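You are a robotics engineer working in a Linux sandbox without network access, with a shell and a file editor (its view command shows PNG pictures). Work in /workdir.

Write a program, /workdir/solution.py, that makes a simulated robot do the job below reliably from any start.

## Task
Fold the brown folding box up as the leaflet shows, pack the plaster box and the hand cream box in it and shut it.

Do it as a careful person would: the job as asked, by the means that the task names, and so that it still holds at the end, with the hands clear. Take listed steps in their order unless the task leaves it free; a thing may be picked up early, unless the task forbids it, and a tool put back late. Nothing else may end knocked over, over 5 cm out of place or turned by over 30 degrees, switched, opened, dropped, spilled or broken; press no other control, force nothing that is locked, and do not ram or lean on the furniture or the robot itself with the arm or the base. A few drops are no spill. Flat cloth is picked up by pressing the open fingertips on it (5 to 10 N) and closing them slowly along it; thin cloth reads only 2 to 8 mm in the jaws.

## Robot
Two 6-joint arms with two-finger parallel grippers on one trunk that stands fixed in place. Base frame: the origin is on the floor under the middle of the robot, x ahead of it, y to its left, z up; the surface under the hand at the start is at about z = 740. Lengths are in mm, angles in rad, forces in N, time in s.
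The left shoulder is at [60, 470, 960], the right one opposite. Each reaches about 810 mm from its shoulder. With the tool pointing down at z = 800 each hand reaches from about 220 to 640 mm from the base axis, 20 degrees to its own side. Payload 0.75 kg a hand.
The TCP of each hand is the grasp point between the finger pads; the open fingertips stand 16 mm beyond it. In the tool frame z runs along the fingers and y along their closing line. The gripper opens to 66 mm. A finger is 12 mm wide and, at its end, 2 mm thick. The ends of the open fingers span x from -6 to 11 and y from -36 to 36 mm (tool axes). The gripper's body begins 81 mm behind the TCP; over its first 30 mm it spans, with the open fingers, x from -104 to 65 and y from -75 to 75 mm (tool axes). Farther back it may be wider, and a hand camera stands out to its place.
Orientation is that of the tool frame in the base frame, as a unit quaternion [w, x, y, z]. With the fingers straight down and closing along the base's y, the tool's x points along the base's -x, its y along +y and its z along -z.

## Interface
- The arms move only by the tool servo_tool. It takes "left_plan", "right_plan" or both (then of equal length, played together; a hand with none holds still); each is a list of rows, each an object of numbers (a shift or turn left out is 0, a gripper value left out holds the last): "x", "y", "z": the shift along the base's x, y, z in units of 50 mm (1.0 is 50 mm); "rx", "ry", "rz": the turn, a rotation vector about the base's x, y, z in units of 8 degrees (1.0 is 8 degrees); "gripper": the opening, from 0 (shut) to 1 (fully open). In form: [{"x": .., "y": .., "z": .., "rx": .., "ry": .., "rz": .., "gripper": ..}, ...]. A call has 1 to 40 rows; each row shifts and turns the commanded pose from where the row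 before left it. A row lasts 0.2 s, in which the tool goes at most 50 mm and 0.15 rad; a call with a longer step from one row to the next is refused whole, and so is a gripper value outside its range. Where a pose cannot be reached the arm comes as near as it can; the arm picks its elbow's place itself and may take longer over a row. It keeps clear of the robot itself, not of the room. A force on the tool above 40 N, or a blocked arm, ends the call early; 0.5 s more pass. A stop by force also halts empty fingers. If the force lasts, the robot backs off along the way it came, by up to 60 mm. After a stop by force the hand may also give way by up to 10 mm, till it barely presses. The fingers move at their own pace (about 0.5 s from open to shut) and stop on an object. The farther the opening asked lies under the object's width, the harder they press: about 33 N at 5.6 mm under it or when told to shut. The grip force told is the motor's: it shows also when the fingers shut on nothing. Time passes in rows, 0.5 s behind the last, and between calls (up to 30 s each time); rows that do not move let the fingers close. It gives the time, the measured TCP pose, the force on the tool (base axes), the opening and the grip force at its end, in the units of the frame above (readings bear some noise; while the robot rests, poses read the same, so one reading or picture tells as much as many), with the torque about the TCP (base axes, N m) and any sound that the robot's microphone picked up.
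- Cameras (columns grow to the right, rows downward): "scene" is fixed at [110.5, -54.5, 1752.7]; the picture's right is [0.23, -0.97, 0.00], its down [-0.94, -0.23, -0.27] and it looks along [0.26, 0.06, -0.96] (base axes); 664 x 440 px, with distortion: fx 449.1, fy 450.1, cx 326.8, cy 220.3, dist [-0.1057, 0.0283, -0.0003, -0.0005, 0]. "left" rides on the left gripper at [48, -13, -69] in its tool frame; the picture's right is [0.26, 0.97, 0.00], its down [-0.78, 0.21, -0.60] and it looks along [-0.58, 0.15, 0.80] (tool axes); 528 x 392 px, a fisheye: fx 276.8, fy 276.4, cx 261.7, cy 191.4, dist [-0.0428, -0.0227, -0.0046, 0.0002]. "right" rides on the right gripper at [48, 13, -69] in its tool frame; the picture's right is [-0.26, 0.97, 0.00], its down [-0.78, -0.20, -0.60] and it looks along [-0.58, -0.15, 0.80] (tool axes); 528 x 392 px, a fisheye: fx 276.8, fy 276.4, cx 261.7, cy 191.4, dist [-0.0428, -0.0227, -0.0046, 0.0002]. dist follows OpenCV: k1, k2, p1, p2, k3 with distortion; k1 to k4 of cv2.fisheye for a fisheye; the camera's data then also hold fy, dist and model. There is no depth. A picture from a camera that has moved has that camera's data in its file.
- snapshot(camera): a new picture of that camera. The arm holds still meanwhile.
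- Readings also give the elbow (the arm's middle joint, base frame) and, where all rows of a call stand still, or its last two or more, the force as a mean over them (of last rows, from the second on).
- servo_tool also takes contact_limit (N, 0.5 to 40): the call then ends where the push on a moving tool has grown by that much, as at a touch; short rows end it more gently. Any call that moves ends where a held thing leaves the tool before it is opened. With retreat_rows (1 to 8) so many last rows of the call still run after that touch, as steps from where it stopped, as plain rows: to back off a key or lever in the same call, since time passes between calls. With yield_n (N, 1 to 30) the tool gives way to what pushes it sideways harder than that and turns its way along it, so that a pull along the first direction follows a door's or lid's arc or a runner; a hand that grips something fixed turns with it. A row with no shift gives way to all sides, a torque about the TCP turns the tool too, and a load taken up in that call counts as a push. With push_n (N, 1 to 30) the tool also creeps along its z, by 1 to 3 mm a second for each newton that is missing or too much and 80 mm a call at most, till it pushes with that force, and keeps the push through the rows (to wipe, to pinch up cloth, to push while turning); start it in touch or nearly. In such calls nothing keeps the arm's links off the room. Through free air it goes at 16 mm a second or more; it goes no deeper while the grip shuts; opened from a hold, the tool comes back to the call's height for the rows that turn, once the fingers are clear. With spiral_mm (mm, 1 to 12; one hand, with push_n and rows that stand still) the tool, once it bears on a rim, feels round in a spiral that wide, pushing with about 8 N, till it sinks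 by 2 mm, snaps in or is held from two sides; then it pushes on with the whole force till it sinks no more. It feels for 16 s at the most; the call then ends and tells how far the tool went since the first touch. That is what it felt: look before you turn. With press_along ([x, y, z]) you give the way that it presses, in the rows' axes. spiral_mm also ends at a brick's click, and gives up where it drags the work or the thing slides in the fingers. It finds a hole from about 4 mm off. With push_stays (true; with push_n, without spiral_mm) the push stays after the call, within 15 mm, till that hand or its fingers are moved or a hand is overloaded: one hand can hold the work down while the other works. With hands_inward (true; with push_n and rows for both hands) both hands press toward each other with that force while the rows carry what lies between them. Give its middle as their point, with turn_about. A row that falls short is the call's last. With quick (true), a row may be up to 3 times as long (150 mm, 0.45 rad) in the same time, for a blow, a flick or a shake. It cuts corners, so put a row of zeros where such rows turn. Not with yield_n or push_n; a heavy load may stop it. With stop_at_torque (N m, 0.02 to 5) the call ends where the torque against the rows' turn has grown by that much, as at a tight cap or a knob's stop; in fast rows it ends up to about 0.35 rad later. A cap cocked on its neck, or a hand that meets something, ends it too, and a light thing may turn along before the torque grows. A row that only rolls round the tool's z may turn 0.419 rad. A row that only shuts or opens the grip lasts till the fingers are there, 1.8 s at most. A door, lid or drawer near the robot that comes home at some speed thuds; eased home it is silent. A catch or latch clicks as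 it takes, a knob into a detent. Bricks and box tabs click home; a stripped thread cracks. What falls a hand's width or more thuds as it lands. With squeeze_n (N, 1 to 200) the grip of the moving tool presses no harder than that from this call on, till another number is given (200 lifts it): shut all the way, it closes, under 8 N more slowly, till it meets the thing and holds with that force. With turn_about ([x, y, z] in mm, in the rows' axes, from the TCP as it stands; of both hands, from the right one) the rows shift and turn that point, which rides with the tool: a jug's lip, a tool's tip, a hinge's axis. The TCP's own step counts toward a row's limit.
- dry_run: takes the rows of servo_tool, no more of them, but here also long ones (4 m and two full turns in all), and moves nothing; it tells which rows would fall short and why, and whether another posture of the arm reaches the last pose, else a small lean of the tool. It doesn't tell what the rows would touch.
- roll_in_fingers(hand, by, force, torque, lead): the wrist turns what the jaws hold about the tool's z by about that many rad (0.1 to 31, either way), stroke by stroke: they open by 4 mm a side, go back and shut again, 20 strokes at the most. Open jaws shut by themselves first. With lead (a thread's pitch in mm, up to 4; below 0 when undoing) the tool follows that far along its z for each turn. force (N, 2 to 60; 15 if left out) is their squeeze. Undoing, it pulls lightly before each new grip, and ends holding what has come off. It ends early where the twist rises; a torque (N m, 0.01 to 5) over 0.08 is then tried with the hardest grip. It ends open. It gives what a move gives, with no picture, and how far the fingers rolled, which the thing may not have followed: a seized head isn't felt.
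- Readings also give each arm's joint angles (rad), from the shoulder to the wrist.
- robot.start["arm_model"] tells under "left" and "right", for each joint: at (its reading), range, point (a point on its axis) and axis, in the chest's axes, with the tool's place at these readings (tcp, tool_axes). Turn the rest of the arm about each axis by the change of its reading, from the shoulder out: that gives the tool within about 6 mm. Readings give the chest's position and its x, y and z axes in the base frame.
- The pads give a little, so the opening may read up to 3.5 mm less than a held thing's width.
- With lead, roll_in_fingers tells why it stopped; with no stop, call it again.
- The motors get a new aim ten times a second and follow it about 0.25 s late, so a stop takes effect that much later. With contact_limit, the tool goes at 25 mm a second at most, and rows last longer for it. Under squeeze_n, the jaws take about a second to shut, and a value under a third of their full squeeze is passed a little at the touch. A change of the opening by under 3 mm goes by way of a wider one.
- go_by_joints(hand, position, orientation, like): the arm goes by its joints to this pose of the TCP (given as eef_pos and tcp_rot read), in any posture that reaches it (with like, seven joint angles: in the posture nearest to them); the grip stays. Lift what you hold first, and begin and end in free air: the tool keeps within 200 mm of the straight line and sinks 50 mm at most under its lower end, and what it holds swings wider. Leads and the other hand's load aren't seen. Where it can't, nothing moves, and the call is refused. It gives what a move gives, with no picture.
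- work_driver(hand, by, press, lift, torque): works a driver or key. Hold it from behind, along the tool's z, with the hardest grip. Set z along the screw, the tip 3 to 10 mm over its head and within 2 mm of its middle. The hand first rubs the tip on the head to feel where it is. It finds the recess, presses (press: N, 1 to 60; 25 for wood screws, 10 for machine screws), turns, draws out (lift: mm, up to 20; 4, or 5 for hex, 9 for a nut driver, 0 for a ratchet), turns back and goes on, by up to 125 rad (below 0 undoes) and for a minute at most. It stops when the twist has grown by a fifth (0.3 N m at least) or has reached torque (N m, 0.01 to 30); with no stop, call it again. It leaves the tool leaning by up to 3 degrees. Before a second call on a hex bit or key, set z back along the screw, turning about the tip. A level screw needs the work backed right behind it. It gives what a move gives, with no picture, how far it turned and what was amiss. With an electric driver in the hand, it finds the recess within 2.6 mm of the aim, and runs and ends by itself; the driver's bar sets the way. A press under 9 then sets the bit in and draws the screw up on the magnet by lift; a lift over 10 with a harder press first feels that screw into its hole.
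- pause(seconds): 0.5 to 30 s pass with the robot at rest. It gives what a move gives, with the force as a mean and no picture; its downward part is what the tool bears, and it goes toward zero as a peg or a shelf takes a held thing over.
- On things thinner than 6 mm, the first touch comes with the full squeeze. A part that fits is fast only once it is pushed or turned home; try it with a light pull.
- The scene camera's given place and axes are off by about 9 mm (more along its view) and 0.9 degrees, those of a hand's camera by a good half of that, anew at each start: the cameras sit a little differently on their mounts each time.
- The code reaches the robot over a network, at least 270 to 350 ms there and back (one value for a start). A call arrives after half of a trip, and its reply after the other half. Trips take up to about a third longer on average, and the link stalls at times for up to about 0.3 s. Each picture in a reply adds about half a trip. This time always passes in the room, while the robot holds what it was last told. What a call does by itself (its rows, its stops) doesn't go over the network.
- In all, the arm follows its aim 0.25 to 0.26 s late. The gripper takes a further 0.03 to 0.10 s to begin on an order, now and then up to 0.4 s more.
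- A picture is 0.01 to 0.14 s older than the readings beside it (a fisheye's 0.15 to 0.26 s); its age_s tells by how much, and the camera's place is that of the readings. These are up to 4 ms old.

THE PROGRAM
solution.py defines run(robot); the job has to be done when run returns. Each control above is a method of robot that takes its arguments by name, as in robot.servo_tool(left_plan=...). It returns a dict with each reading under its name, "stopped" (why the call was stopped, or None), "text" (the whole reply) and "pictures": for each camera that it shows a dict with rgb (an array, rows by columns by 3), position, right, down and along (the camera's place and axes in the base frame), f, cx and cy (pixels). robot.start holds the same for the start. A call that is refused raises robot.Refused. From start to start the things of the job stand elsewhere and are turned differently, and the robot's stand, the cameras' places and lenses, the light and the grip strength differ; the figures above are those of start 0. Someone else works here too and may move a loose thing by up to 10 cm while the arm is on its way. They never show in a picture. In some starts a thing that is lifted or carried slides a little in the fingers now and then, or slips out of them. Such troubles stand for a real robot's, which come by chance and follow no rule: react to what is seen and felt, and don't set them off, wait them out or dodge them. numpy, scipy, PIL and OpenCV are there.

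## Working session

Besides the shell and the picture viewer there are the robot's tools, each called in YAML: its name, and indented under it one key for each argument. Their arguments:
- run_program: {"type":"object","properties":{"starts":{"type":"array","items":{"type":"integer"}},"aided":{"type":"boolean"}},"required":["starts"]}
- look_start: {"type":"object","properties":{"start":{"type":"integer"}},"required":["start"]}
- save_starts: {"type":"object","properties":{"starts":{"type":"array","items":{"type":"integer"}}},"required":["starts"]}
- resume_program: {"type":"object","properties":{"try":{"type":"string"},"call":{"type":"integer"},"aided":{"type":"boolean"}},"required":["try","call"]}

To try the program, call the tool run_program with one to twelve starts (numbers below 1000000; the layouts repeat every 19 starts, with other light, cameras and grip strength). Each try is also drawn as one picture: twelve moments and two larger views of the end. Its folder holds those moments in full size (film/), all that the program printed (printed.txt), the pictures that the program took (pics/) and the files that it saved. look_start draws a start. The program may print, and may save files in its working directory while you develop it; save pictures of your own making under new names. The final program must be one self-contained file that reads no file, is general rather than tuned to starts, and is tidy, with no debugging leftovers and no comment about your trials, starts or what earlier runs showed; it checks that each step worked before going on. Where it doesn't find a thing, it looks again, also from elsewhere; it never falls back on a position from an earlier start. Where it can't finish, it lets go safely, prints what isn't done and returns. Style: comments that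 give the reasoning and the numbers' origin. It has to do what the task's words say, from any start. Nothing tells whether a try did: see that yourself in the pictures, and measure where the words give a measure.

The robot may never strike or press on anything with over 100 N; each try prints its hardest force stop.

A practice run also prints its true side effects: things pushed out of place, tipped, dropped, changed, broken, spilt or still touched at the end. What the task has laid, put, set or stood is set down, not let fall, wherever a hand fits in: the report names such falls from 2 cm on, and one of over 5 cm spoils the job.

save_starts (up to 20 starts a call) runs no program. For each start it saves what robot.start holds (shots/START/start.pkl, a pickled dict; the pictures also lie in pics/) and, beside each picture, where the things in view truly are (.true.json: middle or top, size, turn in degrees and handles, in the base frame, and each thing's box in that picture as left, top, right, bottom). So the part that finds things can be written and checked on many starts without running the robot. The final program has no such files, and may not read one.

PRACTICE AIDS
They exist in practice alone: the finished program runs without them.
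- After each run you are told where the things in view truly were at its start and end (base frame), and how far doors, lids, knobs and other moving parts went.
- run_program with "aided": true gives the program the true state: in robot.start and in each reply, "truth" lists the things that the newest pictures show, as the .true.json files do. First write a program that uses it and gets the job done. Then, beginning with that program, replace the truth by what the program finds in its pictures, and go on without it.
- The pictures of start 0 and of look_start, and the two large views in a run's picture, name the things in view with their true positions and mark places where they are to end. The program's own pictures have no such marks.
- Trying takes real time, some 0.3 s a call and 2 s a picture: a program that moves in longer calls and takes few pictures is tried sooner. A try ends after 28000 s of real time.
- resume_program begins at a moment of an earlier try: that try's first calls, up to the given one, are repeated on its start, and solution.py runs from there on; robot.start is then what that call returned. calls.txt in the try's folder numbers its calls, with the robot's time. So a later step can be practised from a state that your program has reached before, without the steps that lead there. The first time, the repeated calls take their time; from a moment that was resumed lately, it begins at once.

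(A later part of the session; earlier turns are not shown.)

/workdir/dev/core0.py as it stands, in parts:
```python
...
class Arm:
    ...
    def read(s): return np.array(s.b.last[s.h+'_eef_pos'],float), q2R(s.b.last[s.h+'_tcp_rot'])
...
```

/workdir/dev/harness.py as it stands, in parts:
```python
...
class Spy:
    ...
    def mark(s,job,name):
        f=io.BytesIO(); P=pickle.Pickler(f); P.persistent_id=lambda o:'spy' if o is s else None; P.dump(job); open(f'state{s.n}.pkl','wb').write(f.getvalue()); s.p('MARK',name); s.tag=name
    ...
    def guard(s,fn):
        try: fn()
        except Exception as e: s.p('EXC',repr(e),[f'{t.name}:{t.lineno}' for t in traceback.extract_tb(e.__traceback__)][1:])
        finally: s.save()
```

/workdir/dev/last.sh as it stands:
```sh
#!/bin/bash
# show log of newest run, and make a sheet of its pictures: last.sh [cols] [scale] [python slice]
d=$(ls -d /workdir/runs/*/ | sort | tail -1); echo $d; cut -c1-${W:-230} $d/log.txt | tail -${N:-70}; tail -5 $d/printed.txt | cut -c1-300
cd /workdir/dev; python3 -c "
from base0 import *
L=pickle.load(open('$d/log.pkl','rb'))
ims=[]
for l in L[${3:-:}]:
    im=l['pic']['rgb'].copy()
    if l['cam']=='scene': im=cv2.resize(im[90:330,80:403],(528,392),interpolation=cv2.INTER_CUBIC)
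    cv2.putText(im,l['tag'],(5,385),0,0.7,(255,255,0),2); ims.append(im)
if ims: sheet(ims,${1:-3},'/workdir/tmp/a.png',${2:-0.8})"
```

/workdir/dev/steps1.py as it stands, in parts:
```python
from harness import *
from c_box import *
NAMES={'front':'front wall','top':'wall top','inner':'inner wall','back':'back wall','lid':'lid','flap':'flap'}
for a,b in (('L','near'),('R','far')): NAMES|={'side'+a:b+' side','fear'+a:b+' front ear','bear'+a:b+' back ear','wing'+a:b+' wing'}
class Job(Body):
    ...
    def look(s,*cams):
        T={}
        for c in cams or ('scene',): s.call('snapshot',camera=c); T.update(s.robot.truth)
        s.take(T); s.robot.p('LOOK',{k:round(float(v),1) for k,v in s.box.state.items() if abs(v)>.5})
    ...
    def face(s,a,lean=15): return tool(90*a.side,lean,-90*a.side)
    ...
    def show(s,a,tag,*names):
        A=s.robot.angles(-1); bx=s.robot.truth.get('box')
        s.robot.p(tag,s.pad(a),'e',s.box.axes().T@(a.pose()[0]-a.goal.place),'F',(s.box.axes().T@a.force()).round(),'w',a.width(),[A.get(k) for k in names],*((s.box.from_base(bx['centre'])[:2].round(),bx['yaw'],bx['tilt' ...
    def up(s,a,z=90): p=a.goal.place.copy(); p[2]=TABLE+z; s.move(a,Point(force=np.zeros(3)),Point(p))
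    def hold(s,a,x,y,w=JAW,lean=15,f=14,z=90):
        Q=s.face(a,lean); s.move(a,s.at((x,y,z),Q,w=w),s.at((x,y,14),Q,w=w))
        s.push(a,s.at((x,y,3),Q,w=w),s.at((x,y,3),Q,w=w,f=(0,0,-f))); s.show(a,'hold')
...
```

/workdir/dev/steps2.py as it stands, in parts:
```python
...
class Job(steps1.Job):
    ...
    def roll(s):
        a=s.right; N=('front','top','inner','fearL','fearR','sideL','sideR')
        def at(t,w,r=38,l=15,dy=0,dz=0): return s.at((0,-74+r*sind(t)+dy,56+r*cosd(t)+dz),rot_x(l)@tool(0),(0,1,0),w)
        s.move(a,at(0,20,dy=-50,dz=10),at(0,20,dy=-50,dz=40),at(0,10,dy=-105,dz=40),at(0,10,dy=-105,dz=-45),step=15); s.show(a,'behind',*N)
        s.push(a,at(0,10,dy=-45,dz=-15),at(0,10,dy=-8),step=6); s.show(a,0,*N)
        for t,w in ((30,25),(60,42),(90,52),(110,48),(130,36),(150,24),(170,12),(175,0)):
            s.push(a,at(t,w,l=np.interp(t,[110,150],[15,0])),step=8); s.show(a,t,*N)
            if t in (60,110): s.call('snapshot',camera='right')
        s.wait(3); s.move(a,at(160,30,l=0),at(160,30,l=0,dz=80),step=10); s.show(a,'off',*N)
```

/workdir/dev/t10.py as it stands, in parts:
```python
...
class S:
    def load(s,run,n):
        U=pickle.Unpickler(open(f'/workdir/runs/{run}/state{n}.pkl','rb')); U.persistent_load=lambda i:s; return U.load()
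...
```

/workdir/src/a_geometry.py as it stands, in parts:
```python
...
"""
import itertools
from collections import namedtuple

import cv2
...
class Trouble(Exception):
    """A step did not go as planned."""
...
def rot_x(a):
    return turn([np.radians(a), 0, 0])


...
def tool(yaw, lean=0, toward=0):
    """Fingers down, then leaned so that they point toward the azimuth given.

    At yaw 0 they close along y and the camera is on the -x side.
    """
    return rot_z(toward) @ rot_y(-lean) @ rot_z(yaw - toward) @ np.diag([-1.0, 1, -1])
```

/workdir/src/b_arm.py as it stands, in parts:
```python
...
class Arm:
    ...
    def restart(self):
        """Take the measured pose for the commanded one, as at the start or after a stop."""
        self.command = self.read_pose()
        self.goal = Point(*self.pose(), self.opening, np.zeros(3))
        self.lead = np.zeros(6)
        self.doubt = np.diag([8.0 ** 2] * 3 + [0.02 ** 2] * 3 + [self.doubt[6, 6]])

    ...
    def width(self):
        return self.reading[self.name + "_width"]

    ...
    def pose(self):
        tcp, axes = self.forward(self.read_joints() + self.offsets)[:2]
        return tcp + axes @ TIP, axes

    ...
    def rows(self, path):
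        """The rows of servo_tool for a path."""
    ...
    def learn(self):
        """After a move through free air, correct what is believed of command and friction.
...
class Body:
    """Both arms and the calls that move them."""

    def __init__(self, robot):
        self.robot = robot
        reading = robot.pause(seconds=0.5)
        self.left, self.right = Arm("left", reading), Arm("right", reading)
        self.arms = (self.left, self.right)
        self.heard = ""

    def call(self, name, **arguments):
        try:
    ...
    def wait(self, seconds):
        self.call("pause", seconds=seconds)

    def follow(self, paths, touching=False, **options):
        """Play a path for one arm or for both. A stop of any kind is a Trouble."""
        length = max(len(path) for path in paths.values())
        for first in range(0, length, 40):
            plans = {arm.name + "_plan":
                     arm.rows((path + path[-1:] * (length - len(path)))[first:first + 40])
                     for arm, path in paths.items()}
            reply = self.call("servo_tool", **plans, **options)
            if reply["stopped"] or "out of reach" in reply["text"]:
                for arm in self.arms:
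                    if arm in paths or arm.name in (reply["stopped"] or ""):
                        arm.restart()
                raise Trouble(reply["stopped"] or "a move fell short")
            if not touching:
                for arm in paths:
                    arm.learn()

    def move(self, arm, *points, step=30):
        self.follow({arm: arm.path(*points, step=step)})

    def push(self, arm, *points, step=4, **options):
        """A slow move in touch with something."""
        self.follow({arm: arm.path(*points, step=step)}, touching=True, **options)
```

```bash
cd /workdir && N=32 dev/last.sh 3 0.8 && ls runs/039_start9 && tail -5 runs/039_start9/calls.txt | cut -c1-200
```

```text
/workdir/runs/039_start9/
82 rest [ -50.7 -129.1   39.4] e [1.3 1.7 6.4] F [ 2.  2. -1.] w 43.9 [89.2, 57.4] [-1. -1.] 4.0 0
84 120 [-55.9 -58.3  27.7] e [-0.8 -4.  -5.2] F [-1. -4.  0.] w 33.5 [88.2, 127.3] [-1. -1.] 4.0 0
85 pinch [-64.3 -48.7  27.1] e [-1.  -4.2 -5.7] F [-2. -6.  2.] w 22.6 [89.6, 148.1] [-1. -1.] 4.0 0
86 held [-64.3 -47.5  27.1] e [-0.9 -3.  -5.8] F [-1. -3. -1.] w 22.6 [89.6, 149.0] [-1. -1.] 4.0 0
87 off [-51.  -84.3  89.4] e [1.3 1.8 1.3] F [-0. -0. -2.] w 39.2 [86.4, 88.5] [-1. -1.] 4.0 0
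91 hold [17.8 16.5  3.5] e [-0.2  1.5  0.5] F [ 2. -2. 24.] w 65.7 [] [ 1. -4.] 4.0 0
93 50 [  50.3 -110.5    7.5] e [-3.2 -3.3 -3.4] F [-3. -3.  2.] w 30.2 [92.0, 51.2] [-0. -1.] 4.0 0
94 100 [ 41.6 -73.9   5.9] e [-2.2 -3.5 -5. ] F [-3. -3.  3.] w 30.3 [91.9, 98.7] [-0. -1.] 4.0 0
96 rest [  47.8 -131.9   28. ] e [-4.2 -1.1 -5.2] F [-4. -3.  2.] w 44.4 [91.5, 57.5] [-0. -1.] 4.0 0
98 120 [ 55.4 -57.   25.7] e [ 0.3 -2.8 -7.4] F [-4. -5.  2.] w 32.8 [92.0, 126.5] [-0. -1.] 4.0 0
99 pinch [ 63.6 -48.9  24. ] e [ 0.2 -4.5 -9.1] F [-6. -6.  1.] w 22.7 [91.9, 146.9] [-2. -1.] 4.0 0
100 held [ 63.3 -47.9  23.7] e [-0.  -3.5 -9.4] F [-2. -3.  1.] w 22.9 [91.9, 147.3] [-2. -1.] 4.0 0
101 off [ 52.9 -83.4  85.9] e [ 0.6  2.8 -2.2] F [ 1. -0. -1.] w 39.0 [87.9, 87.0] [-2. -1.] 4.0 0
105 hold [-0.5 16.3  3.6] e [-0.5  1.3  0.6] F [ 2. -3. 20.] w 66.0 [] [-1. -2.] 4.0 0
107 LOOK {'near side': 86.4, 'near front ear': 88.4, 'near back ear': 87.0, 'far side': 87.9, 'far front ear': 87.0, 'far back ear': 84.3, 'x': 382.0, 'y': 62.7, 'yaw': 3.9}
107 MARK ears
109 push [  -6.1 -187.7    1.4] e [-5.3 -1.3  1. ] F [ -3. -12.  14.] w 66.1 [0.1, 0.2, 0.0, 88.4, 87.0, 86.4, 87.9] [-0. -2.] 4.0 0
110 half [  -6.5 -182.2   29.5] e [-6.1 -0.1 -1.1] F [ -1. -10.  -0.] w 66.1 [5.6, 10.3, 9.7, 88.4, 87.0, 86.4, 87.9] [-0. -2.] 4.0 0
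111 pried [  -6.7 -166.1   56.8] e [-6.6  3.7 -1.5] F [ 2. -6. -0.] w 66.1 [14.1, 22.9, 14.4, 88.4, 87.0, 86.4, 87.9] [-0. -2.] 4.0 0
112 rest [  -4.9 -185.7   51.6] e [-5.2 -2.2 -3.8] F [ 4.  3. -1.] w 66.1 [0.1, 5.6, -0.7, 88.4, 86.9, 86.4, 87.9] [-0. -2.] 4.0 0
114 up [ -6.2 -83.1  87.7] e [-6.2 -2.8 -8.9] F [-2. -6.  1.] w 20.2 [78.3, 15.7, 6.1, 88.4, 88.5, 86.4, 87.9] [-0. -2.] 4.0 0
115 LOOK {'front wall': 78.5, 'wall top': 15.6, 'inner wall': 6.0, 'near side': 86.4, 'near front ear': 88.4, 'near back ear': 87.0, 'far side': 87.9, 'far front ear': 88.5, 'far back ear': 84.2, 'x': 382.2, 'y': 62.3, 'yaw': 4.0}
115 MARK front
116 behind [  -5.5 -184.1   43.3] e [-5.6 -5.1 -5.7] F [0. 1. 2.] w 10.2 [38.1, 8.6, 1.3, 88.4, 87.0, 86.4, 87.9] [-0. -1.] 4.0 0
117 0 [ -4.5 -87.8  81.8] e [ -4.5  -5.8 -12.2] F [-4. -4.  1.] w 9.8 [79.5, 12.8, 4.1, 88.4, 88.6, 86.4, 87.9] [-0. -1.] 4.0 0
118 30 [ -2.1 -63.7  77.6] e [ -2.2  -8.8 -11.1] F [-4. -9.  3.] w 23.8 [90.5, 24.9, 10.3, 90.4, 90.1, 86.4, 87.9] [-0. -1.] 4.0 0
119 60 [ -0.4 -47.3  68.8] e [-0.6 -6.3 -6. ] F [-1. -3.  6.] w 41.3 [90.5, 56.9, 12.2, 92.6, 91.3, 86.5, 87.9] [-0. -1.] 4.0 0
121 90 [ -0.9 -40.9  50.4] e [-1.1 -4.9 -5.4] F [ 2. -1.  6.] w 52.4 [90.5, 90.6, 11.0, 93.7, 91.4, 89.4, 89.3] [-0. -1.] 4.0 0
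122 110 [ -1.5 -41.4  40.3] e [-1.7 -3.1 -2.6] F [ 2. -0.  6.] w 47.8 [87.9, 97.5, 22.4, 90.1, 89.8, 90.2, 90.1] [-0. -1.] 4.0 0
124 130 [ -6.5 -45.4  26.1] e [-6.4 -0.5 -5.5] F [-4. -2.  6.] w 36.1 [88.5, 97.1, 44.9, 89.9, 89.8, 90.2, 90.2] [-0. -1.] 4.0 0
125    ! stopped in row 2 (right hand): the held thing left the tool; the commanded pose is now the measured one
125 EXC Trouble('stopped in row 2 (right hand): the held thing left the tool; the commanded pose is now the measured one') ['<lambda>:4', 'main:13', 'roll:60', 'push:235', 'follow:225']
calls.txt
film
film.png
log.pkl
log.txt
pics
printed.txt
solution.py
state107.pkl
state115.pkl
121 323.4 s servo_tool
122 324.6 s servo_tool
123 324.9 s snapshot
124 326.3 s servo_tool
125 327.9 s servo_tool
```

```bash
cd /workdir && python3 - <<'E'
import re
p='src/b_arm.py'; s=open(p).read()
a=s.index("    def follow("); b=s.index("    def move(")
s=s[:a]+'''    def follow(self, paths, touching=False, **options):
        """Play a path for one arm or for both. A stop by force or by reach is a Trouble."""
        length, first = max(len(path) for path in paths.values()), 0
        while first < length:
            plans = {arm.name + "_plan":
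                     arm.rows((path + path[-1:] * (length - len(path)))[first:first + 40])
                     for arm, path in paths.items()}
            reply = self.call("servo_tool", **plans, **options)
            stopped = reply["stopped"] or ""
            if stopped or "out of reach" in reply["text"]:
                for arm in self.arms:
                    if arm in paths or arm.name in stopped:
                        arm.restart()
                # Card that folds away between the fingers is also told as a lost hold.
                row = re.search(r"row (\\d+).*left the tool", stopped)
                if self.carrying or not row:
                    raise Trouble(stopped or "a move fell short")
                first += max(int(row[1]) - 1, 1)
                continue
            first += 40
            if not touching:
                for arm in paths:
                    arm.learn()

'''+s[b:]
s=s.replace('        self.heard = ""\n','        self.heard = ""\n        self.carrying = False\n').replace('''    """Both arms and the calls that move them."""
''','''    """Both arms and the calls that move them."""
    carrying = False
''')
open(p,'w').write(s)
p='src/a_geometry.py'; s=open(p).read(); s=s.replace("import itertools\n","import itertools\nimport re\n"); open(p,'w').write(s)
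E
cat > solution.py <<'E'
import sys; sys.path.insert(0,'/workdir/dev')
from steps2 import *
def run(robot):
    s=Spy(robot); s.guard(lambda:main(s))
def main(spy):
    s=spy.load('039_start9',115); L,R=s.arms
    s.roll(); s.look('right','scene'); spy.mark(s,'rolled')
E
```

```text
(no output)
```

resume_program:
  try: "039_start9"
  call: 115
  aided: true

```text
start 9: the program ran to its end; ended at 338 s after 16 calls; force stops 0; side effects: order box is still touched; picture: runs/040_start9/film.png
truly, at the start (base frame, mm): brown folding box middle [422.0, 66.0, 741.0], turned 4.0 degrees; plaster box middle [495.0, -320.0, 751.0], turned -171.0 degrees; brown folding box inside top [422.0, 68.0, 743.0], turned 4.0 degrees; hand cream box middle [576.0, -211.0, 753.0], turned 147.0 degrees; brown folding box inner wall middle [432.0, -96.0, 741.0], turned to -0.0 degrees (shut 90.0, open 0.0); brown folding box left side middle [309.0, 59.0, 741.0], turned to -0.0 degrees (shut 90.0, open 0.0); brown folding box left back ear middle [302.0, 161.0, 741.0], turned to 0.0 degrees (shut 90.0, open 0.0); brown folding box wall top middle [430.0, -67.0, 741.0], turned to -0.0 degrees (shut 90.0, open 0.0); brown folding box back wall middle [415.0, 169.0, 741.0], turned to -0.0 degrees (shut 90.0, open 0.0); brown folding box left front ear middle [316.0, -44.0, 741.0], turned to -0.0 degrees (shut 90.0, open 0.0); brown folding box front wall middle [428.0, -37.0, 741.0], turned to -0.0 degrees (shut 90.0, open 0.0); brown folding box left lid wing middle [307.0, 263.0, 741.0], turned to 0.0 degrees (shut 90.0, open 0.0); yellow-taped parcel middle [388.0, -435.0, 761.0], turned -93.0 degrees; brown folding box lid middle [409.0, 267.0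, 741.0], turned to 0.0 degrees (shut 90.0, open 0.0); brown folding box right side middle [535.0, 73.0, 741.0], turned to -0.0 degrees (shut 90.0, open 0.0); brown folding box right back ear middle [528.0, 175.0, 741.0], turned to 0.0 degrees (shut 90.0, open 0.0)
truly, at the end (base frame, mm): brown folding box middle [382.0, 62.0, 741.0], turned 4.0 degrees; plaster box middle [495.0, -320.0, 751.0], turned -171.0 degrees; brown folding box inside top [382.0, 63.0, 743.0], turned 4.0 degrees; hand cream box middle [576.0, -211.0, 753.0], turned 147.0 degrees; brown folding box inner wall middle [389.0, -26.0, 805.0], turned to 34.6 degrees (shut 90.0, open 0.0); brown folding box wall top middle [390.0, -47.0, 786.0], turned to 56.4 degrees (shut 90.0, open 0.0); brown folding box right back ear middle [434.0, 142.0, 768.0], turned to 84.2 degrees (shut 90.0, open 0.0); brown folding box left back ear middle [320.0, 132.0, 768.0], turned to 86.9 degrees (shut 90.0, open 0.0); brown folding box back wall middle [375.0, 165.0, 742.0], turned to 0.2 degrees (shut 90.0, open 0.0); brown folding box front wall middle [389.0, -32.0, 762.0], turned to 50.8 degrees (shut 90.0, open 0.0); brown folding box right side middle [469.0, 68.0, 768.0], turned to 90.1 degrees (shut 90.0, open 0.0); brown folding box left side middle [296.0, 55.0, 768.0], turned to 90.2 degrees (shut 90.0, open 0.0); brown folding box lid middle [368.0, 262.0, 742.0], turned to -0.2 degrees (shut 90.0, open 0.0); brown folding box right lid wing middle [469.0, 273.0, 742.0], turned to 0.0 degrees (shut 90.0, open 0.0); brown folding box left lid wing middle [265.0, 258.0, 742.0], turned to 0.1 degrees (shut 90.0, open 0.0); brown folding box lid flap middle [361.0, 355.0, 742.0], turned to 0.0 degrees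 (shut 90.0, open 0.0)
truly, parts that move: brown folding box inner wall turns from 90 (shut) to 0 (open) degrees: -0 at the start, -1.1 to 63 on the way, 34.6 at the end; brown folding box left side turns from 90 (shut) to 0 (open) degrees: -0 at the start, -0 to 92.7 on the way, 90.2 at the end; brown folding box left back ear turns from 90 (shut) to 0 (open) degrees: 0 at the start, -38.5 to 146.9 on the way, 86.9 at the end; brown folding box wall top turns from 90 (shut) to 0 (open) degrees: -0 at the start, -0 to 97.5 on the way, 56.4 at the end; brown folding box back wall turns from 90 (shut) to 0 (open) degrees: -0 at the start, -0 to 0.2 on the way, 0.2 at the end; brown folding box left front ear turns from 90 (shut) to 0 (open) degrees: -0 at the start, -41.8 to 149 on the way, 88.5 at the end; brown folding box front wall turns from 90 (shut) to 0 (open) degrees: -0 at the start, -0 to 90.5 on the way, 50.8 at the end; brown folding box left lid wing turns from 90 (shut) to 0 (open) degrees: 0 at the start, 0 to 0.1 on the way, 0.1 at the end
```

```bash
cd /workdir && N=32 dev/last.sh 2 1.0
```

```text
/workdir/runs/040_start9/
116 behind [  -5.7 -184.6   43.5] e [-5.7 -5.6 -5.5] F [1. 0. 2.] w 10.1 [38.2, 8.6, 1.3, 88.4, 87.0, 86.4, 87.9] [-0. -1.] 4.0 0
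117 0 [ -4.3 -87.6  81.7] e [ -4.3  -5.6 -12.3] F [-3. -4. -1.] w 10.3 [79.6, 12.8, 4.1, 88.4, 88.6, 86.4, 87.9] [-0. -1.] 4.0 0
118 30 [ -2.1 -63.   77.9] e [ -2.2  -8.1 -10.7] F [-4. -9.  3.] w 24.0 [90.5, 25.4, 10.5, 90.4, 90.1, 86.4, 87.9] [-0. -1.] 4.0 0
119 60 [ -0.3 -46.4  69.9] e [-0.5 -5.3 -5. ] F [ 0. -3.  5.] w 41.5 [90.5, 56.1, 11.8, 92.6, 91.7, 86.5, 87.9] [-0. -1.] 4.0 0
121 90 [ -0.5 -40.5  50.5] e [-0.7 -4.6 -5.3] F [ 2. -0.  5.] w 51.7 [90.5, 90.9, 11.0, 93.6, 91.4, 89.4, 89.3] [-0. -1.] 4.0 0
122 110 [ -1.8 -41.   39.6] e [-2.  -2.7 -3.3] F [1. 0. 7.] w 48.4 [88.5, 97.5, 22.5, 90.6, 89.5, 90.1, 90.1] [-0. -1.] 4.0 0
124 130 [ -5.5 -45.9  26. ] e [-5.5 -1.  -5.6] F [-3. -3.  5.] w 36.1 [88.6, 97.3, 45.3, 90.0, 89.5, 90.2, 90.1] [-0. -1.] 4.0 0
125 150 [ -0.9 -54.   29.8] e [-0.9  1.   6.4] F [ -8. -10.  14.] w 23.2 [88.7, 96.7, 55.2, 89.5, 89.5, 90.2, 90.1] [-0. -1.] 4.0 0
126 170 [ -0.1 -61.6  30.1] e [-0.1  5.8 11.5] F [ 2.  3. 14.] w 17.8 [89.7, 96.6, 62.2, 89.6, 89.6, 90.2, 90.1] [-0. -0.] 4.0 0
127 175 [  0.2 -67.6  30. ] e [ 0.2  3.  11.9] F [-10. -10.  19.] w 17.7 [89.5, 96.8, 62.3, 89.6, 89.6, 90.2, 90.1] [-0. -0.] 4.0 0
129 off [ -3.7 -63.7  91.7] e [-3.6 -2.6 -8.4] F [-1.  0. -2.] w 30.5 [50.8, 56.4, 34.6, 88.5, 87.4, 90.2, 90.1] [-0. -0.] 4.0 0
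131 LOOK {'front wall': 50.8, 'wall top': 56.4, 'inner wall': 34.6, 'near side': 90.2, 'near front ear': 88.5, 'near back ear': 86.9, 'far side': 90.1, 'far front ear': 87.4, 'far back ear': 84.2, 'x': 382.4, 'y': 63.1, 'yaw': 4.2
131 MARK rolled
```

View /workdir/tmp/a.png

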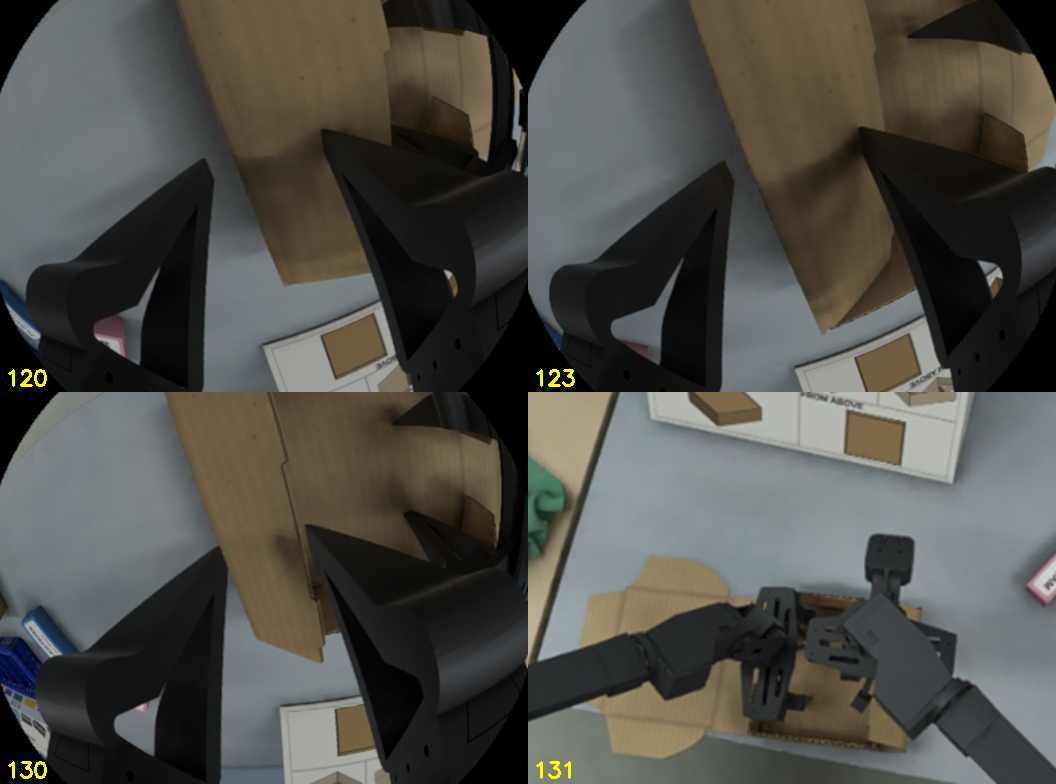

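```bash
cd /workdir && cat > dev/clear.py <<'E'
import numpy as np, itertools
# boxes in the tool frame (origin at TCP)
def parts(side):
    return {'rail':((-28,28),(-75,75),(-150,-81)),'block':((-104,-28),(-21,21),(-135,-88)),'eye':((38,62),(-13*side-13,-13*side+13),(-92,-62))}
def cloud(side,w):
    P=[]
    for b in parts(side).values(): P+=list(itertools.product(*[np.linspace(lo,hi,int((hi-lo)/12)+2) for lo,hi in b]))
    for h in np.linspace(0,95,12):
        for x in (-2-min(h,70)*.44,8+min(h,70)*.3):
            for y in (w/2,w/2+2+min(h,70)*.37): P+=[(x,y,16-h),(x,-y,16-h)]
    return np.array(P)
def clearance(pl,Rl,wl,pr,Rr,wr):
    best=(999,'')
    for (p,R,w,sd),(p2,R2,sd2) in (((pl,Rl,wl,1),(pr,Rr,-1)),((pr,Rr,wr,-1),(pl,Rl,1))):
        X=((cloud(sd,w)-[0,0,16])@R.T+p-p2)@R2+[0,0,16]
        for n,b in parts(sd2).items():
            b=np.array(b); e=np.maximum(b[:,0]-X,X-b[:,1]); d=np.linalg.norm(np.maximum(e,0),axis=1)+np.minimum(e.max(1),0)
            best=min(best,(round(float(d.min())),'LR'[sd2<0]+n))
    return best
E
python3 - <<'E'
p='/workdir/dev/steps1.py'; s=open(p).read()
s=s.replace("from c_box import *\n","from c_box import *\nfrom clear import clearance\n",1)
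s=s.replace("bx['yaw'],bx['tilt']) if bx else ()))","bx['yaw'],bx['tilt']) if bx else ()),*[c for c in [clearance(*s.left.pose(),s.left.width(),*s.right.pose(),s.right.width())] if c[0]<15])")
open(p,'w').write(s)
p='/workdir/dev/steps2.py'; s=open(p).read()
a=s.index("        for t,w in ((30,25)")
s=s[:a]+'''        for t,w in ((30,25),(60,42),(90,52),(110,48)):
            s.push(a,at(t,w),step=8); s.show(a,t,*N)
        s.up(s.left,70); s.move(s.left,s.at((0,120,90),s.face(s.left))); s.robot.mark(s,'half')
        s.roll2()
    def roll2(s):
        a=s.right; N=('front','top','inner','fearL','fearR','sideL','sideR')
        def at(y,z,w,l=0): return s.at((0,y,z),rot_x(l)@tool(0),(0,1,0),w)
        for y,z,w,l in ((-42,30,38,8),(-46,20,33,0),(-50,16,28,0),(-54,16,24,0),(-58,17,20,0),(-62,18,16,0),(-66,19,12,0),(-70,19,6,0)):
            s.push(a,at(y,z,w,l),step=8); s.show(a,w,*N); s.robot.p('grip',a.reading['right_gripper_force'])
        s.call('snapshot',camera='right')
        s.wait(3); s.move(a,at(-60,19,26),at(-60,100,26),step=10); s.show(a,'off',*N)
'''
open(p,'w').write(s)
E
```

```text
(no output)
```

resume_program:
  try: "039_start9"
  call: 115
  aided: true

```text
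start 9: the program ran to its end; ended at 351 s after 22 calls; force stops 0; side effects: none; picture: runs/041_start9/film.png
truly, at the start (base frame, mm): brown folding box middle [422.0, 66.0, 741.0], turned 4.0 degrees; plaster box middle [495.0, -320.0, 751.0], turned -171.0 degrees; brown folding box inside top [422.0, 68.0, 743.0], turned 4.0 degrees; hand cream box middle [576.0, -211.0, 753.0], turned 147.0 degrees; brown folding box inner wall middle [432.0, -96.0, 741.0], turned to -0.0 degrees (shut 90.0, open 0.0); brown folding box left side middle [309.0, 59.0, 741.0], turned to -0.0 degrees (shut 90.0, open 0.0); brown folding box left back ear middle [302.0, 161.0, 741.0], turned to 0.0 degrees (shut 90.0, open 0.0); brown folding box wall top middle [430.0, -67.0, 741.0], turned to -0.0 degrees (shut 90.0, open 0.0); brown folding box back wall middle [415.0, 169.0, 741.0], turned to -0.0 degrees (shut 90.0, open 0.0); brown folding box left front ear middle [316.0, -44.0, 741.0], turned to -0.0 degrees (shut 90.0, open 0.0); brown folding box front wall middle [428.0, -37.0, 741.0], turned to -0.0 degrees (shut 90.0, open 0.0); brown folding box left lid wing middle [307.0, 263.0, 741.0], turned to 0.0 degrees (shut 90.0, open 0.0); yellow-taped parcel middle [388.0, -435.0, 761.0], turned -93.0 degrees; brown folding box lid middle [409.0, 267.0, 741.0], turned to 0.0 degrees (shut 90.0, open 0.0); brown folding box right side middle [535.0, 73.0, 741.0], turned to -0.0 degrees (shut 90.0, open 0.0); brown folding box right back ear middle [528.0, 175.0, 741.0], turned to 0.0 degrees (shut 90.0, open 0.0)
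truly, at the end (base frame, mm): brown folding box middle [388.0, 56.0, 742.0], turned 4.0 degrees; plaster box middle [495.0, -320.0, 751.0], turned -171.0 degrees; brown folding box inside top [388.0, 58.0, 743.0], turned 4.0 degrees; hand cream box middle [576.0, -211.0, 753.0], turned 147.0 degrees; brown folding box inner wall middle [393.0, -25.0, 795.0], turned to 61.8 degrees (shut 90.0, open 0.0); brown folding box wall top middle [395.0, -52.0, 787.0], turned to 55.5 degrees (shut 90.0, open 0.0); brown folding box front wall middle [394.0, -36.0, 763.0], turned to 52.0 degrees (shut 90.0, open 0.0); brown folding box left front ear middle [336.0, -21.0, 768.0], turned to 88.6 degrees (shut 90.0, open 0.0); brown folding box right front ear middle [450.0, -14.0, 768.0], turned to 87.6 degrees (shut 90.0, open 0.0); brown folding box back wall middle [380.0, 159.0, 742.0], turned to -0.0 degrees (shut 90.0, open 0.0); brown folding box left back ear middle [326.0, 127.0, 768.0], turned to 85.8 degrees (shut 90.0, open 0.0); brown folding box right back ear middle [439.0, 137.0, 768.0], turned to 83.0 degrees (shut 90.0, open 0.0); brown folding box lid middle [374.0, 257.0, 741.0], turned to 0.0 degrees (shut 90.0, open 0.0); brown folding box left side middle [302.0, 50.0, 768.0], turned to 90.6 degrees (shut 90.0, open 0.0); brown folding box right side middle [474.0, 62.0, 768.0], turned to 90.3 degrees (shut 90.0, open 0.0); brown folding box left lid wing middle [271.0, 253.0, 742.0], turned to 0.1 degrees (shut 90.0, open 0.0)
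truly, parts that move: brown folding box inner wall turns from 90 (shut) to 0 (open) degrees: -0 at the start, -0 to 107.9 on the way, 61.8 at the end; brown folding box left side turns from 90 (shut) to 0 (open) degrees: -0 at the start, -0 to 90.6 on the way, 90.6 at the end; brown folding box left back ear turns from 90 (shut) to 0 (open) degrees: 0 at the start, 0 to 87 on the way, 85.8 at the end; brown folding box wall top turns from 90 (shut) to 0 (open) degrees: -0 at the start, -0 to 98.4 on the way, 55.5 at the end; brown folding box back wall turns from 90 (shut) to 0 (open) degrees: -0 at the start, -1 to 2.5 on the way, -0 at the end; brown folding box left front ear turns from 90 (shut) to 0 (open) degrees: -0 at the start, -0 to 94.1 on the way, 88.6 at the end; brown folding box front wall turns from 90 (shut) to 0 (open) degrees: -0 at the start, -0 to 90.6 on the way, 52 at the end; brown folding box left lid wing turns from 90 (shut) to 0 (open) degrees: 0 at the start, 0 to 0.1 on the way, 0.1 at the end
```

```bash
cd /workdir && N=32 dev/last.sh 2 1.0
```

```text
/workdir/runs/041_start9/
116 behind [  -5.6 -183.8   43.9] e [-5.7 -4.8 -5.2] F [0. 0. 1.] w 10.2 [38.2, 8.6, 1.3, 88.4, 87.0, 86.4, 87.9] [-0. -1.] 4.0 0
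117 0 [ -4.8 -87.9  81.6] e [ -4.8  -5.9 -12.4] F [-4. -4. -0.] w 9.9 [79.6, 12.8, 4.1, 88.4, 88.6, 86.4, 87.9] [-0. -1.] 4.0 0
118 30 [ -2.4 -63.6  77.5] e [ -2.5  -8.7 -11.2] F [-4. -8.  3.] w 24.1 [90.5, 25.2, 10.4, 90.4, 90.1, 86.4, 87.9] [-0. -1.] 4.0 0
119 60 [ -1.5 -48.5  67.1] e [-1.8 -7.5 -7.5] F [-2. -5.  5.] w 41.5 [90.6, 58.9, 12.3, 93.0, 91.5, 86.5, 87.9] [-0. -1.] 4.0 0
120 90 [ -1.2 -40.9  49.9] e [-1.4 -4.9 -6. ] F [ 1. -1.  5.] w 52.1 [90.5, 91.8, 11.0, 94.1, 91.6, 89.6, 89.4] [-0. -1.] 4.0 0
121 110 [ -2.3 -40.6  39.4] e [-2.5 -2.4 -3.6] F [1. 2. 6.] w 48.8 [90.5, 98.4, 20.5, 92.8, 91.0, 90.6, 90.2] [-0. -1.] 4.0 0 (14, 'Leye')
123 MARK half
124 38 [ -3.7 -47.1  22.5] e [-3.7 -5.1 -7.3] F [-2. -2.  5.] w 35.4 [90.4, 98.4, 42.5, 90.0, 90.0, 90.6, 90.3] [-1. -7.] 4.0 0
124 grip 2.9
125    ! stopped in row 2 (right hand): the held thing left the tool; the commanded pose is now the measured one
126 33 [  0.1 -48.2  20.3] e [ 0.1 -2.2  0.3] F [-4. -4. -0.] w 36.8 [88.5, 96.1, 51.6, 89.5, 89.5, 90.6, 90.3] [ 4. -8.] 4.0 3
126 grip 2.3
127    ! stopped in row 1 (right hand): the held thing left the tool; the commanded pose is now the measured one
127 28 [  0.1 -50.9  20.1] e [0. 0. 0.] F [-1. -2. -0.] w 31.2 [88.7, 96.3, 57.9, 89.6, 89.5, 90.6, 90.3] [ 4. -5.] 4.0 3
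127 grip 2.2
128 24 [ -1.6 -55.5  11.6] e [-1.6 -1.5 -4.3] F [1. 1. 2.] w 25.3 [88.9, 96.2, 63.9, 89.6, 89.6, 90.6, 90.3] [ 3. -3.] 4.0 1
128 grip 7.3
129 20 [ -0.7 -58.2  15.2] e [-0.7 -0.2 -1.8] F [ 4.  5. -2.] w 21.2 [88.8, 84.5, 80.8, 89.6, 89.6, 90.6, 90.3] [ 4. -3.] 4.0 1
129 grip 8.6
130 16 [  0.8 -61.5  17.8] e [ 0.8  0.5 -0.2] F [4. 4. 0.] w 16.4 [89.1, 75.0, 95.7, 89.6, 89.6, 90.6, 90.3] [ 5. -3.] 4.0 2
130 grip 4.7
131 12 [  0.7 -65.6  19.3] e [0.7 0.4 0.3] F [5. 6. 0.] w 13.5 [89.4, 71.2, 102.7, 89.6, 89.6, 90.6, 90.3] [ 5. -4.] 4.0 3
131 grip 8.9
132 6 [  0.9 -69.   19.6] e [0.9 1.1 0.6] F [4. 4. 0.] w 8.2 [89.9, 72.3, 107.9, 89.6, 89.6, 90.6, 90.3] [ 5. -1.] 4.0 1
132 grip 24.4
135 off [  1.3 -58.1  98.8] e [ 1.3  1.9 -1.1] F [-0.  0. -2.] w 25.6 [52.0, 55.5, 61.8, 88.6, 87.6, 90.6, 90.3] [ 5. -7.] 4.0 0
137 LOOK {'front wall': 52.0, 'wall top': 55.5, 'inner wall': 61.8, 'near side': 90.6, 'near front ear': 88.6, 'near back ear': 85.8, 'far side': 90.3, 'far front ear': 87.6, 'far back ear': 83.0, 'x': 387.6, 'y': 57.7, 'yaw': 4.0
137 MARK rolled
```

```bash
cd /workdir && python3 - <<'E'
p='/workdir/dev/steps2.py'; s=open(p).read()
a=s.index("    def roll2(s):")
s=s[:a]+'''    def roll2(s):
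        a=s.right; N=('front','top','inner','fearL','fearR','sideL','sideR')
        def at(y,z,w,l=0,f=0): return s.at((0,y,z),rot_x(l)@tool(0),(0,1,0),w,(0,0,-f))
        for p in ((-42,33,40,8),(-46,26,36,0),(-52,22,27,0),(-58,22,20,0),(-62,21,16,0),(-66,19,12,0,3),(-69,17,8,0,8),(-69,15,8,0,14),(-69,13,8,0,20)):
            s.push(a,at(*p),step=8); s.show(a,p[2],*N); s.robot.p('grip',a.reading['right_gripper_force'])
        s.call('snapshot',camera='right')
        s.move(a,at(-60,19,26),at(-60,100,26),step=10); s.show(a,'off',*N)
'''
open(p,'w').write(s)
E
sed -i "s/spy.load('039_start9',115)/spy.load('041_start9',123)/; s/s.roll();/s.roll2();/" solution.py
```

```text
(no output)
```

resume_program:
  try: "041_start9"
  call: 123
  aided: true

```text
start 9: the program ran to its end; ended at 347 s after 13 calls; force stops 0; side effects: none; picture: runs/042_start9/film.png
truly, at the start (base frame, mm): brown folding box middle [422.0, 66.0, 741.0], turned 4.0 degrees; plaster box middle [495.0, -320.0, 751.0], turned -171.0 degrees; brown folding box inside top [422.0, 68.0, 743.0], turned 4.0 degrees; hand cream box middle [576.0, -211.0, 753.0], turned 147.0 degrees; brown folding box inner wall middle [432.0, -96.0, 741.0], turned to -0.0 degrees (shut 90.0, open 0.0); brown folding box left side middle [309.0, 59.0, 741.0], turned to -0.0 degrees (shut 90.0, open 0.0); brown folding box left back ear middle [302.0, 161.0, 741.0], turned to 0.0 degrees (shut 90.0, open 0.0); brown folding box wall top middle [430.0, -67.0, 741.0], turned to -0.0 degrees (shut 90.0, open 0.0); brown folding box back wall middle [415.0, 169.0, 741.0], turned to -0.0 degrees (shut 90.0, open 0.0); brown folding box left front ear middle [316.0, -44.0, 741.0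], turned to -0.0 degrees (shut 90.0, open 0.0); brown folding box front wall middle [428.0, -37.0, 741.0], turned to -0.0 degrees (shut 90.0, open 0.0); brown folding box left lid wing middle [307.0, 263.0, 741.0], turned to 0.0 degrees (shut 90.0, open 0.0); yellow-taped parcel middle [388.0, -435.0, 761.0], turned -93.0 degrees; brown folding box lid middle [409.0, 267.0, 741.0], turned to 0.0 degrees (shut 90.0, open 0.0); brown folding box right side middle [535.0, 73.0, 741.0], turned to -0.0 degrees (shut 90.0, open 0.0); brown folding box right back ear middle [528.0, 175.0, 741.0], turned to 0.0 degrees (shut 90.0, open 0.0)
truly, at the end (base frame, mm): brown folding box middle [385.0, 61.0, 742.0], turned 4.0 degrees; plaster box middle [495.0, -320.0, 751.0], turned -171.0 degrees; brown folding box inside top [385.0, 63.0, 743.0], turned 4.0 degrees; hand cream box middle [576.0, -211.0, 753.0], turned 147.0 degrees; brown folding box wall top middle [390.0, -12.0, 795.0], turned to 79.5 degrees (shut 90.0, open 0.0); brown folding box inner wall middle [390.0, -9.0, 770.0], turned to 99.6 degrees (shut 90.0, open 0.0); brown folding box front wall middle [390.0, -16.0, 768.0], turned to 89.6 degrees (shut 90.0, open 0.0); brown folding box right front ear middle [447.0, -8.0, 768.0], turned to 89.6 degrees (shut 90.0, open 0.0); brown folding box left front ear middle [333.0, -16.0, 768.0], turned to 89.6 degrees (shut 90.0, open 0.0); brown folding box back wall middle [377.0, 164.0, 742.0], turned to -0.0 degrees (shut 90.0, open 0.0); brown folding box left back ear middle [323.0, 132.0, 768.0], turned to 85.9 degrees (shut 90.0, open 0.0); brown folding box right back ear middle [437.0, 141.0, 768.0], turned to 83.2 degrees (shut 90.0, open 0.0);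 brown folding box lid middle [371.0, 262.0, 741.0], turned to 0.0 degrees (shut 90.0, open 0.0); brown folding box right side middle [471.0, 67.0, 768.0], turned to 90.0 degrees (shut 90.0, open 0.0); brown folding box left side middle [299.0, 55.0, 768.0], turned to 90.6 degrees (shut 90.0, open 0.0); brown folding box left lid wing middle [268.0, 258.0, 742.0], turned to 0.1 degrees (shut 90.0, open 0.0)
truly, parts that move: brown folding box inner wall turns from 90 (shut) to 0 (open) degrees: -0 at the start, -0 to 108.2 on the way, 99.6 at the end; brown folding box left side turns from 90 (shut) to 0 (open) degrees: -0 at the start, -0 to 90.6 on the way, 90.6 at the end; brown folding box left back ear turns from 90 (shut) to 0 (open) degrees: 0 at the start, 0 to 87 on the way, 85.9 at the end; brown folding box wall top turns from 90 (shut) to 0 (open) degrees: -0 at the start, -0 to 98.5 on the way, 79.5 at the end; brown folding box back wall turns from 90 (shut) to 0 (open) degrees: -0 at the start, -0.4 to 0.2 on the way, -0 at the end; brown folding box left front ear turns from 90 (shut) to 0 (open) degrees: -0 at the start, -0 to 94.1 on the way, 89.6 at the end; brown folding box front wall turns from 90 (shut) to 0 (open) degrees: -0 at the start, -0 to 90.6 on the way, 89.6 at the end; brown folding box left lid wing turns from 90 (shut) to 0 (open) degrees: 0 at the start, 0 to 0.1 on the way, 0.1 at the end
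```

```bash
cd /workdir && N=32 dev/last.sh 2 1.0
```

```text
/workdir/runs/042_start9/
124 40 [ -4.6 -46.1  25.8] e [-4.5 -4.1 -6.9] F [ 0. -0.  6.] w 38.2 [90.5, 98.5, 36.7, 90.0, 90.0, 90.6, 90.3] [-1. -8.] 4.0 0
124 grip 2.9
125 36 [ -5.8 -49.7  17. ] e [-5.7 -3.7 -8.8] F [-3. -3.  2.] w 36.4 [90.4, 98.0, 47.2, 90.0, 90.0, 90.6, 90.3] [-1. -9.] 4.0 0
125 grip 1.5
126    ! stopped in row 1 (right hand): the held thing left the tool; the commanded pose is now the measured one
126 27 [ -4.8 -55.5  15.5] e [0. 0. 0.] F [-1. -1.  2.] w 29.8 [90.2, 97.0, 55.8, 89.8, 89.8, 90.6, 90.3] [-1. -8.] 4.0 0
126 grip 0.9
127    ! stopped in row 1 (right hand): the held thing left the tool; the commanded pose is now the measured one
127 20 [ -0.4 -56.6  23.7] e [0. 0. 0.] F [-2. -2. -1.] w 21.0 [88.5, 80.3, 81.1, 89.5, 89.5, 90.6, 90.3] [ 4. -1.] 5.0 0
127 grip 2.6
128 16 [ -0.8 -59.5  23.3] e [-0.7  2.6  2.3] F [4. 6. 1.] w 17.3 [88.8, 82.3, 84.0, 89.6, 89.6, 90.6, 90.3] [4. 0.] 4.0 0
128 grip 7.0
129 12 [  0.1 -62.   23.7] e [0.1 4.  4.7] F [ 1.  5. 11.] w 14.2 [89.0, 75.8, 94.5, 89.6, 89.6, 90.6, 90.3] [4. 1.] 5.0 0
129 grip 16.2
130 8 [ -0.1 -65.5  23.3] e [-0.1  3.5  6.3] F [-1. -1. 19.] w 10.2 [89.7, 70.0, 106.8, 89.6, 89.6, 90.6, 90.3] [4. 1.] 5.0 0
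130 grip 15.8
131 8 [ -0.5 -65.6  20.3] e [-0.5  3.4  5.2] F [ 4.  7. 22.] w 11.0 [89.7, 70.0, 107.0, 89.6, 89.6, 90.6, 90.3] [4. 1.] 5.0 0
131 grip 17.1
132 8 [ -1.5 -66.1  15.2] e [-1.5  2.9  2.1] F [ 5.  7. 23.] w 11.0 [89.8, 69.9, 107.5, 89.6, 89.6, 90.6, 90.3] [4. 1.] 4.0 0
132 grip 17.2
134 off [  0.2 -58.9  96.3] e [ 0.3  1.2 -3.7] F [-0.  1. -2.] w 26.2 [89.6, 79.5, 99.6, 89.6, 89.6, 90.6, 90.0] [ 3. -1.] 4.0 0
136 LOOK {'front wall': 89.6, 'wall top': 79.5, 'inner wall': 99.6, 'near side': 90.6, 'near front ear': 89.6, 'near back ear': 85.9, 'far side': 90.0, 'far front ear': 89.6, 'far back ear': 83.2, 'x': 384.6, 'y': 62.5, 'yaw': 4.0
136 MARK rolled
```

```bash
cd /workdir && cat >> dev/steps2.py <<'E'
    def seat(s):
        a=s.right; N=('front','top','inner','sideL','sideR')
        def at(z,f=0): return s.at((0,-71,z),s.face(a,10),None,40,(0,0,-f))
        s.move(a,at(100),at(66))
        for f in (0,5,10,15,20,25): s.push(a,at(56,f)); s.show(a,f,*N)
        s.robot.p(a.reading['text'])
        s.up(a,110); s.show(a,'off',*N)
E
sed -i "s/spy.load('041_start9',123)/spy.load('042_start9',136)/; s/s.roll2();/s.seat();/" solution.py; grep -i -c click runs/04[12]*/printed.txt
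```

```text
runs/041_start9/printed.txt:0
runs/042_start9/printed.txt:0
```

resume_program:
  try: "042_start9"
  call: 136
  aided: true

```text
start 9: the program ran to its end; ended at 361 s after 7 calls; force stops 1, the hardest at 42 N; side effects: none; picture: runs/043_start9/film.png
truly, at the start (base frame, mm): brown folding box middle [422.0, 66.0, 741.0], turned 4.0 degrees; plaster box middle [495.0, -320.0, 751.0], turned -171.0 degrees; brown folding box inside top [422.0, 68.0, 743.0], turned 4.0 degrees; hand cream box middle [576.0, -211.0, 753.0], turned 147.0 degrees; brown folding box inner wall middle [432.0, -96.0, 741.0], turned to -0.0 degrees (shut 90.0, open 0.0); brown folding box left side middle [309.0, 59.0, 741.0], turned to -0.0 degrees (shut 90.0, open 0.0); brown folding box left back ear middle [302.0, 161.0, 741.0], turned to 0.0 degrees (shut 90.0, open 0.0); brown folding box wall top middle [430.0, -67.0, 741.0], turned to -0.0 degrees (shut 90.0, open 0.0); brown folding box back wall middle [415.0, 169.0, 741.0], turned to -0.0 degrees (shut 90.0, open 0.0); brown folding box left front ear middle [316.0, -44.0, 741.0], turned to -0.0 degrees (shut 90.0, open 0.0); brown folding box front wall middle [428.0, -37.0, 741.0], turned to -0.0 degrees (shut 90.0, open 0.0); brown folding box left lid wing middle [307.0, 263.0, 741.0], turned to 0.0 degrees (shut 90.0, open 0.0); yellow-taped parcel middle [388.0, -435.0, 761.0], turned -93.0 degrees; brown folding box lid middle [409.0, 267.0, 741.0], turned to 0.0 degrees (shut 90.0, open 0.0); brown folding box right side middle [535.0, 73.0, 741.0], turned to -0.0 degrees (shut 90.0, open 0.0); brown folding box right back ear middle [528.0, 175.0, 741.0], turned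 to 0.0 degrees (shut 90.0, open 0.0)
truly, at the end (base frame, mm): brown folding box middle [386.0, 62.0, 742.0], turned 4.0 degrees; plaster box middle [495.0, -320.0, 751.0], turned -171.0 degrees; brown folding box inside top [386.0, 64.0, 743.0], turned 4.0 degrees; hand cream box middle [576.0, -211.0, 753.0], turned 147.0 degrees; brown folding box wall top middle [391.0, -11.0, 795.0], turned to 81.5 degrees (shut 90.0, open 0.0); brown folding box front wall middle [391.0, -14.0, 768.0], turned to 89.5 degrees (shut 90.0, open 0.0); brown folding box inner wall middle [391.0, -7.0, 769.0], turned to 97.7 degrees (shut 90.0, open 0.0); brown folding box back wall middle [379.0, 165.0, 742.0], turned to -0.0 degrees (shut 90.0, open 0.0); brown folding box left back ear middle [324.0, 133.0, 768.0], turned to 85.9 degrees (shut 90.0, open 0.0); brown folding box right back ear middle [438.0, 143.0, 768.0], turned to 83.2 degrees (shut 90.0, open 0.0); brown folding box left side middle [300.0, 56.0, 768.0], turned to 90.6 degrees (shut 90.0, open 0.0); brown folding box right side middle [472.0, 69.0, 768.0], turned to 90.0 degrees (shut 90.0, open 0.0); brown folding box lid middle [372.0, 263.0, 741.0], turned to 0.0 degrees (shut 90.0, open 0.0); brown folding box left lid wing middle [269.0, 259.0, 742.0], turned to 0.1 degrees (shut 90.0, open 0.0); brown folding box right lid wing middle [473.0, 274.0, 742.0], turned to 0.1 degrees (shut 90.0, open 0.0); brown folding box lid flap middle [365.0, 356.0, 742.0], turned to 0.0 degrees (shut 90.0, open 0.0)
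truly, parts that move: brown folding box inner wall turns from 90 (shut) to 0 (open) degrees: -0 at the start, -0 to 108.2 on the way, 97.7 at the end; brown folding box left side turns from 90 (shut) to 0 (open) degrees: -0 at the start, -0 to 90.6 on the way, 90.6 at the end; brown folding box left back ear turns from 90 (shut) to 0 (open) degrees: 0 at the start, 0 to 87 on the way, 85.9 at the end; brown folding box wall top turns from 90 (shut) to 0 (open) degrees: -0 at the start, -0 to 98.5 on the way, 81.5 at the end; brown folding box back wall turns from 90 (shut) to 0 (open) degrees: -0 at the start, -0.4 to 0.2 on the way, -0 at the end; brown folding box left front ear turns from 90 (shut) to 0 (open) degrees: -0 at the start, -0 to 90.5 on the way, 89.6 at the end; brown folding box front wall turns from 90 (shut) to 0 (open) degrees: -0 at the start, -0 to 90.5 on the way, 89.5 at the end; brown folding box left lid wing turns from 90 (shut) to 0 (open) degrees: 0 at the start, 0 to 0.1 on the way, 0.1 at the end
```

```bash
cd /workdir && N=42 dev/last.sh 2 1.0
```

```text
/workdir/runs/043_start9/
138    ! heard: click, click
138 0 [ -1.6 -73.9  56.7] e [-1.6 -2.9  0.8] F [-5. -6. 13.] w 39.4 [90.5, 81.3, 97.8, 90.6, 90.0] [ 1. -1.] 4.0 0
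139 5 [ -1.4 -73.9  56.7] e [-1.4 -3.   0.8] F [-3. -1. 17.] w 39.4 [90.5, 81.3, 97.8, 90.6, 90.0] [ 1. -1.] 4.0 0
140 10 [ -1.3 -74.   56.6] e [-1.3 -3.   0.7] F [-2.  1. 25.] w 39.4 [90.5, 81.3, 97.8, 90.6, 90.0] [ 1. -1.] 4.0 0
141 15 [ -1.3 -74.1  56.7] e [-1.3 -3.1  0.8] F [-1.  0. 29.] w 39.4 [90.5, 81.3, 97.8, 90.6, 90.0] [ 1. -1.] 4.0 0
142 20 [ -1.1 -74.2  56.6] e [-1.  -3.2  0.7] F [ 1.  2. 37.] w 39.4 [90.5, 81.4, 97.8, 90.6, 90.0] [ 1. -1.] 4.0 0
143    ! stopped in row 2 (right hand): the force on the tool passed its limit at 42 N (the readings are from after the stop); the commanded pose is now the measured one
143 EXC Trouble('stopped in row 2 (right hand): the force on the tool passed its limit at 42 N (the readings are from after the stop); the commanded pose is now the measured one') ['<lambda>:4', 'main:7', 'seat:74', 'push:244', 'f
```

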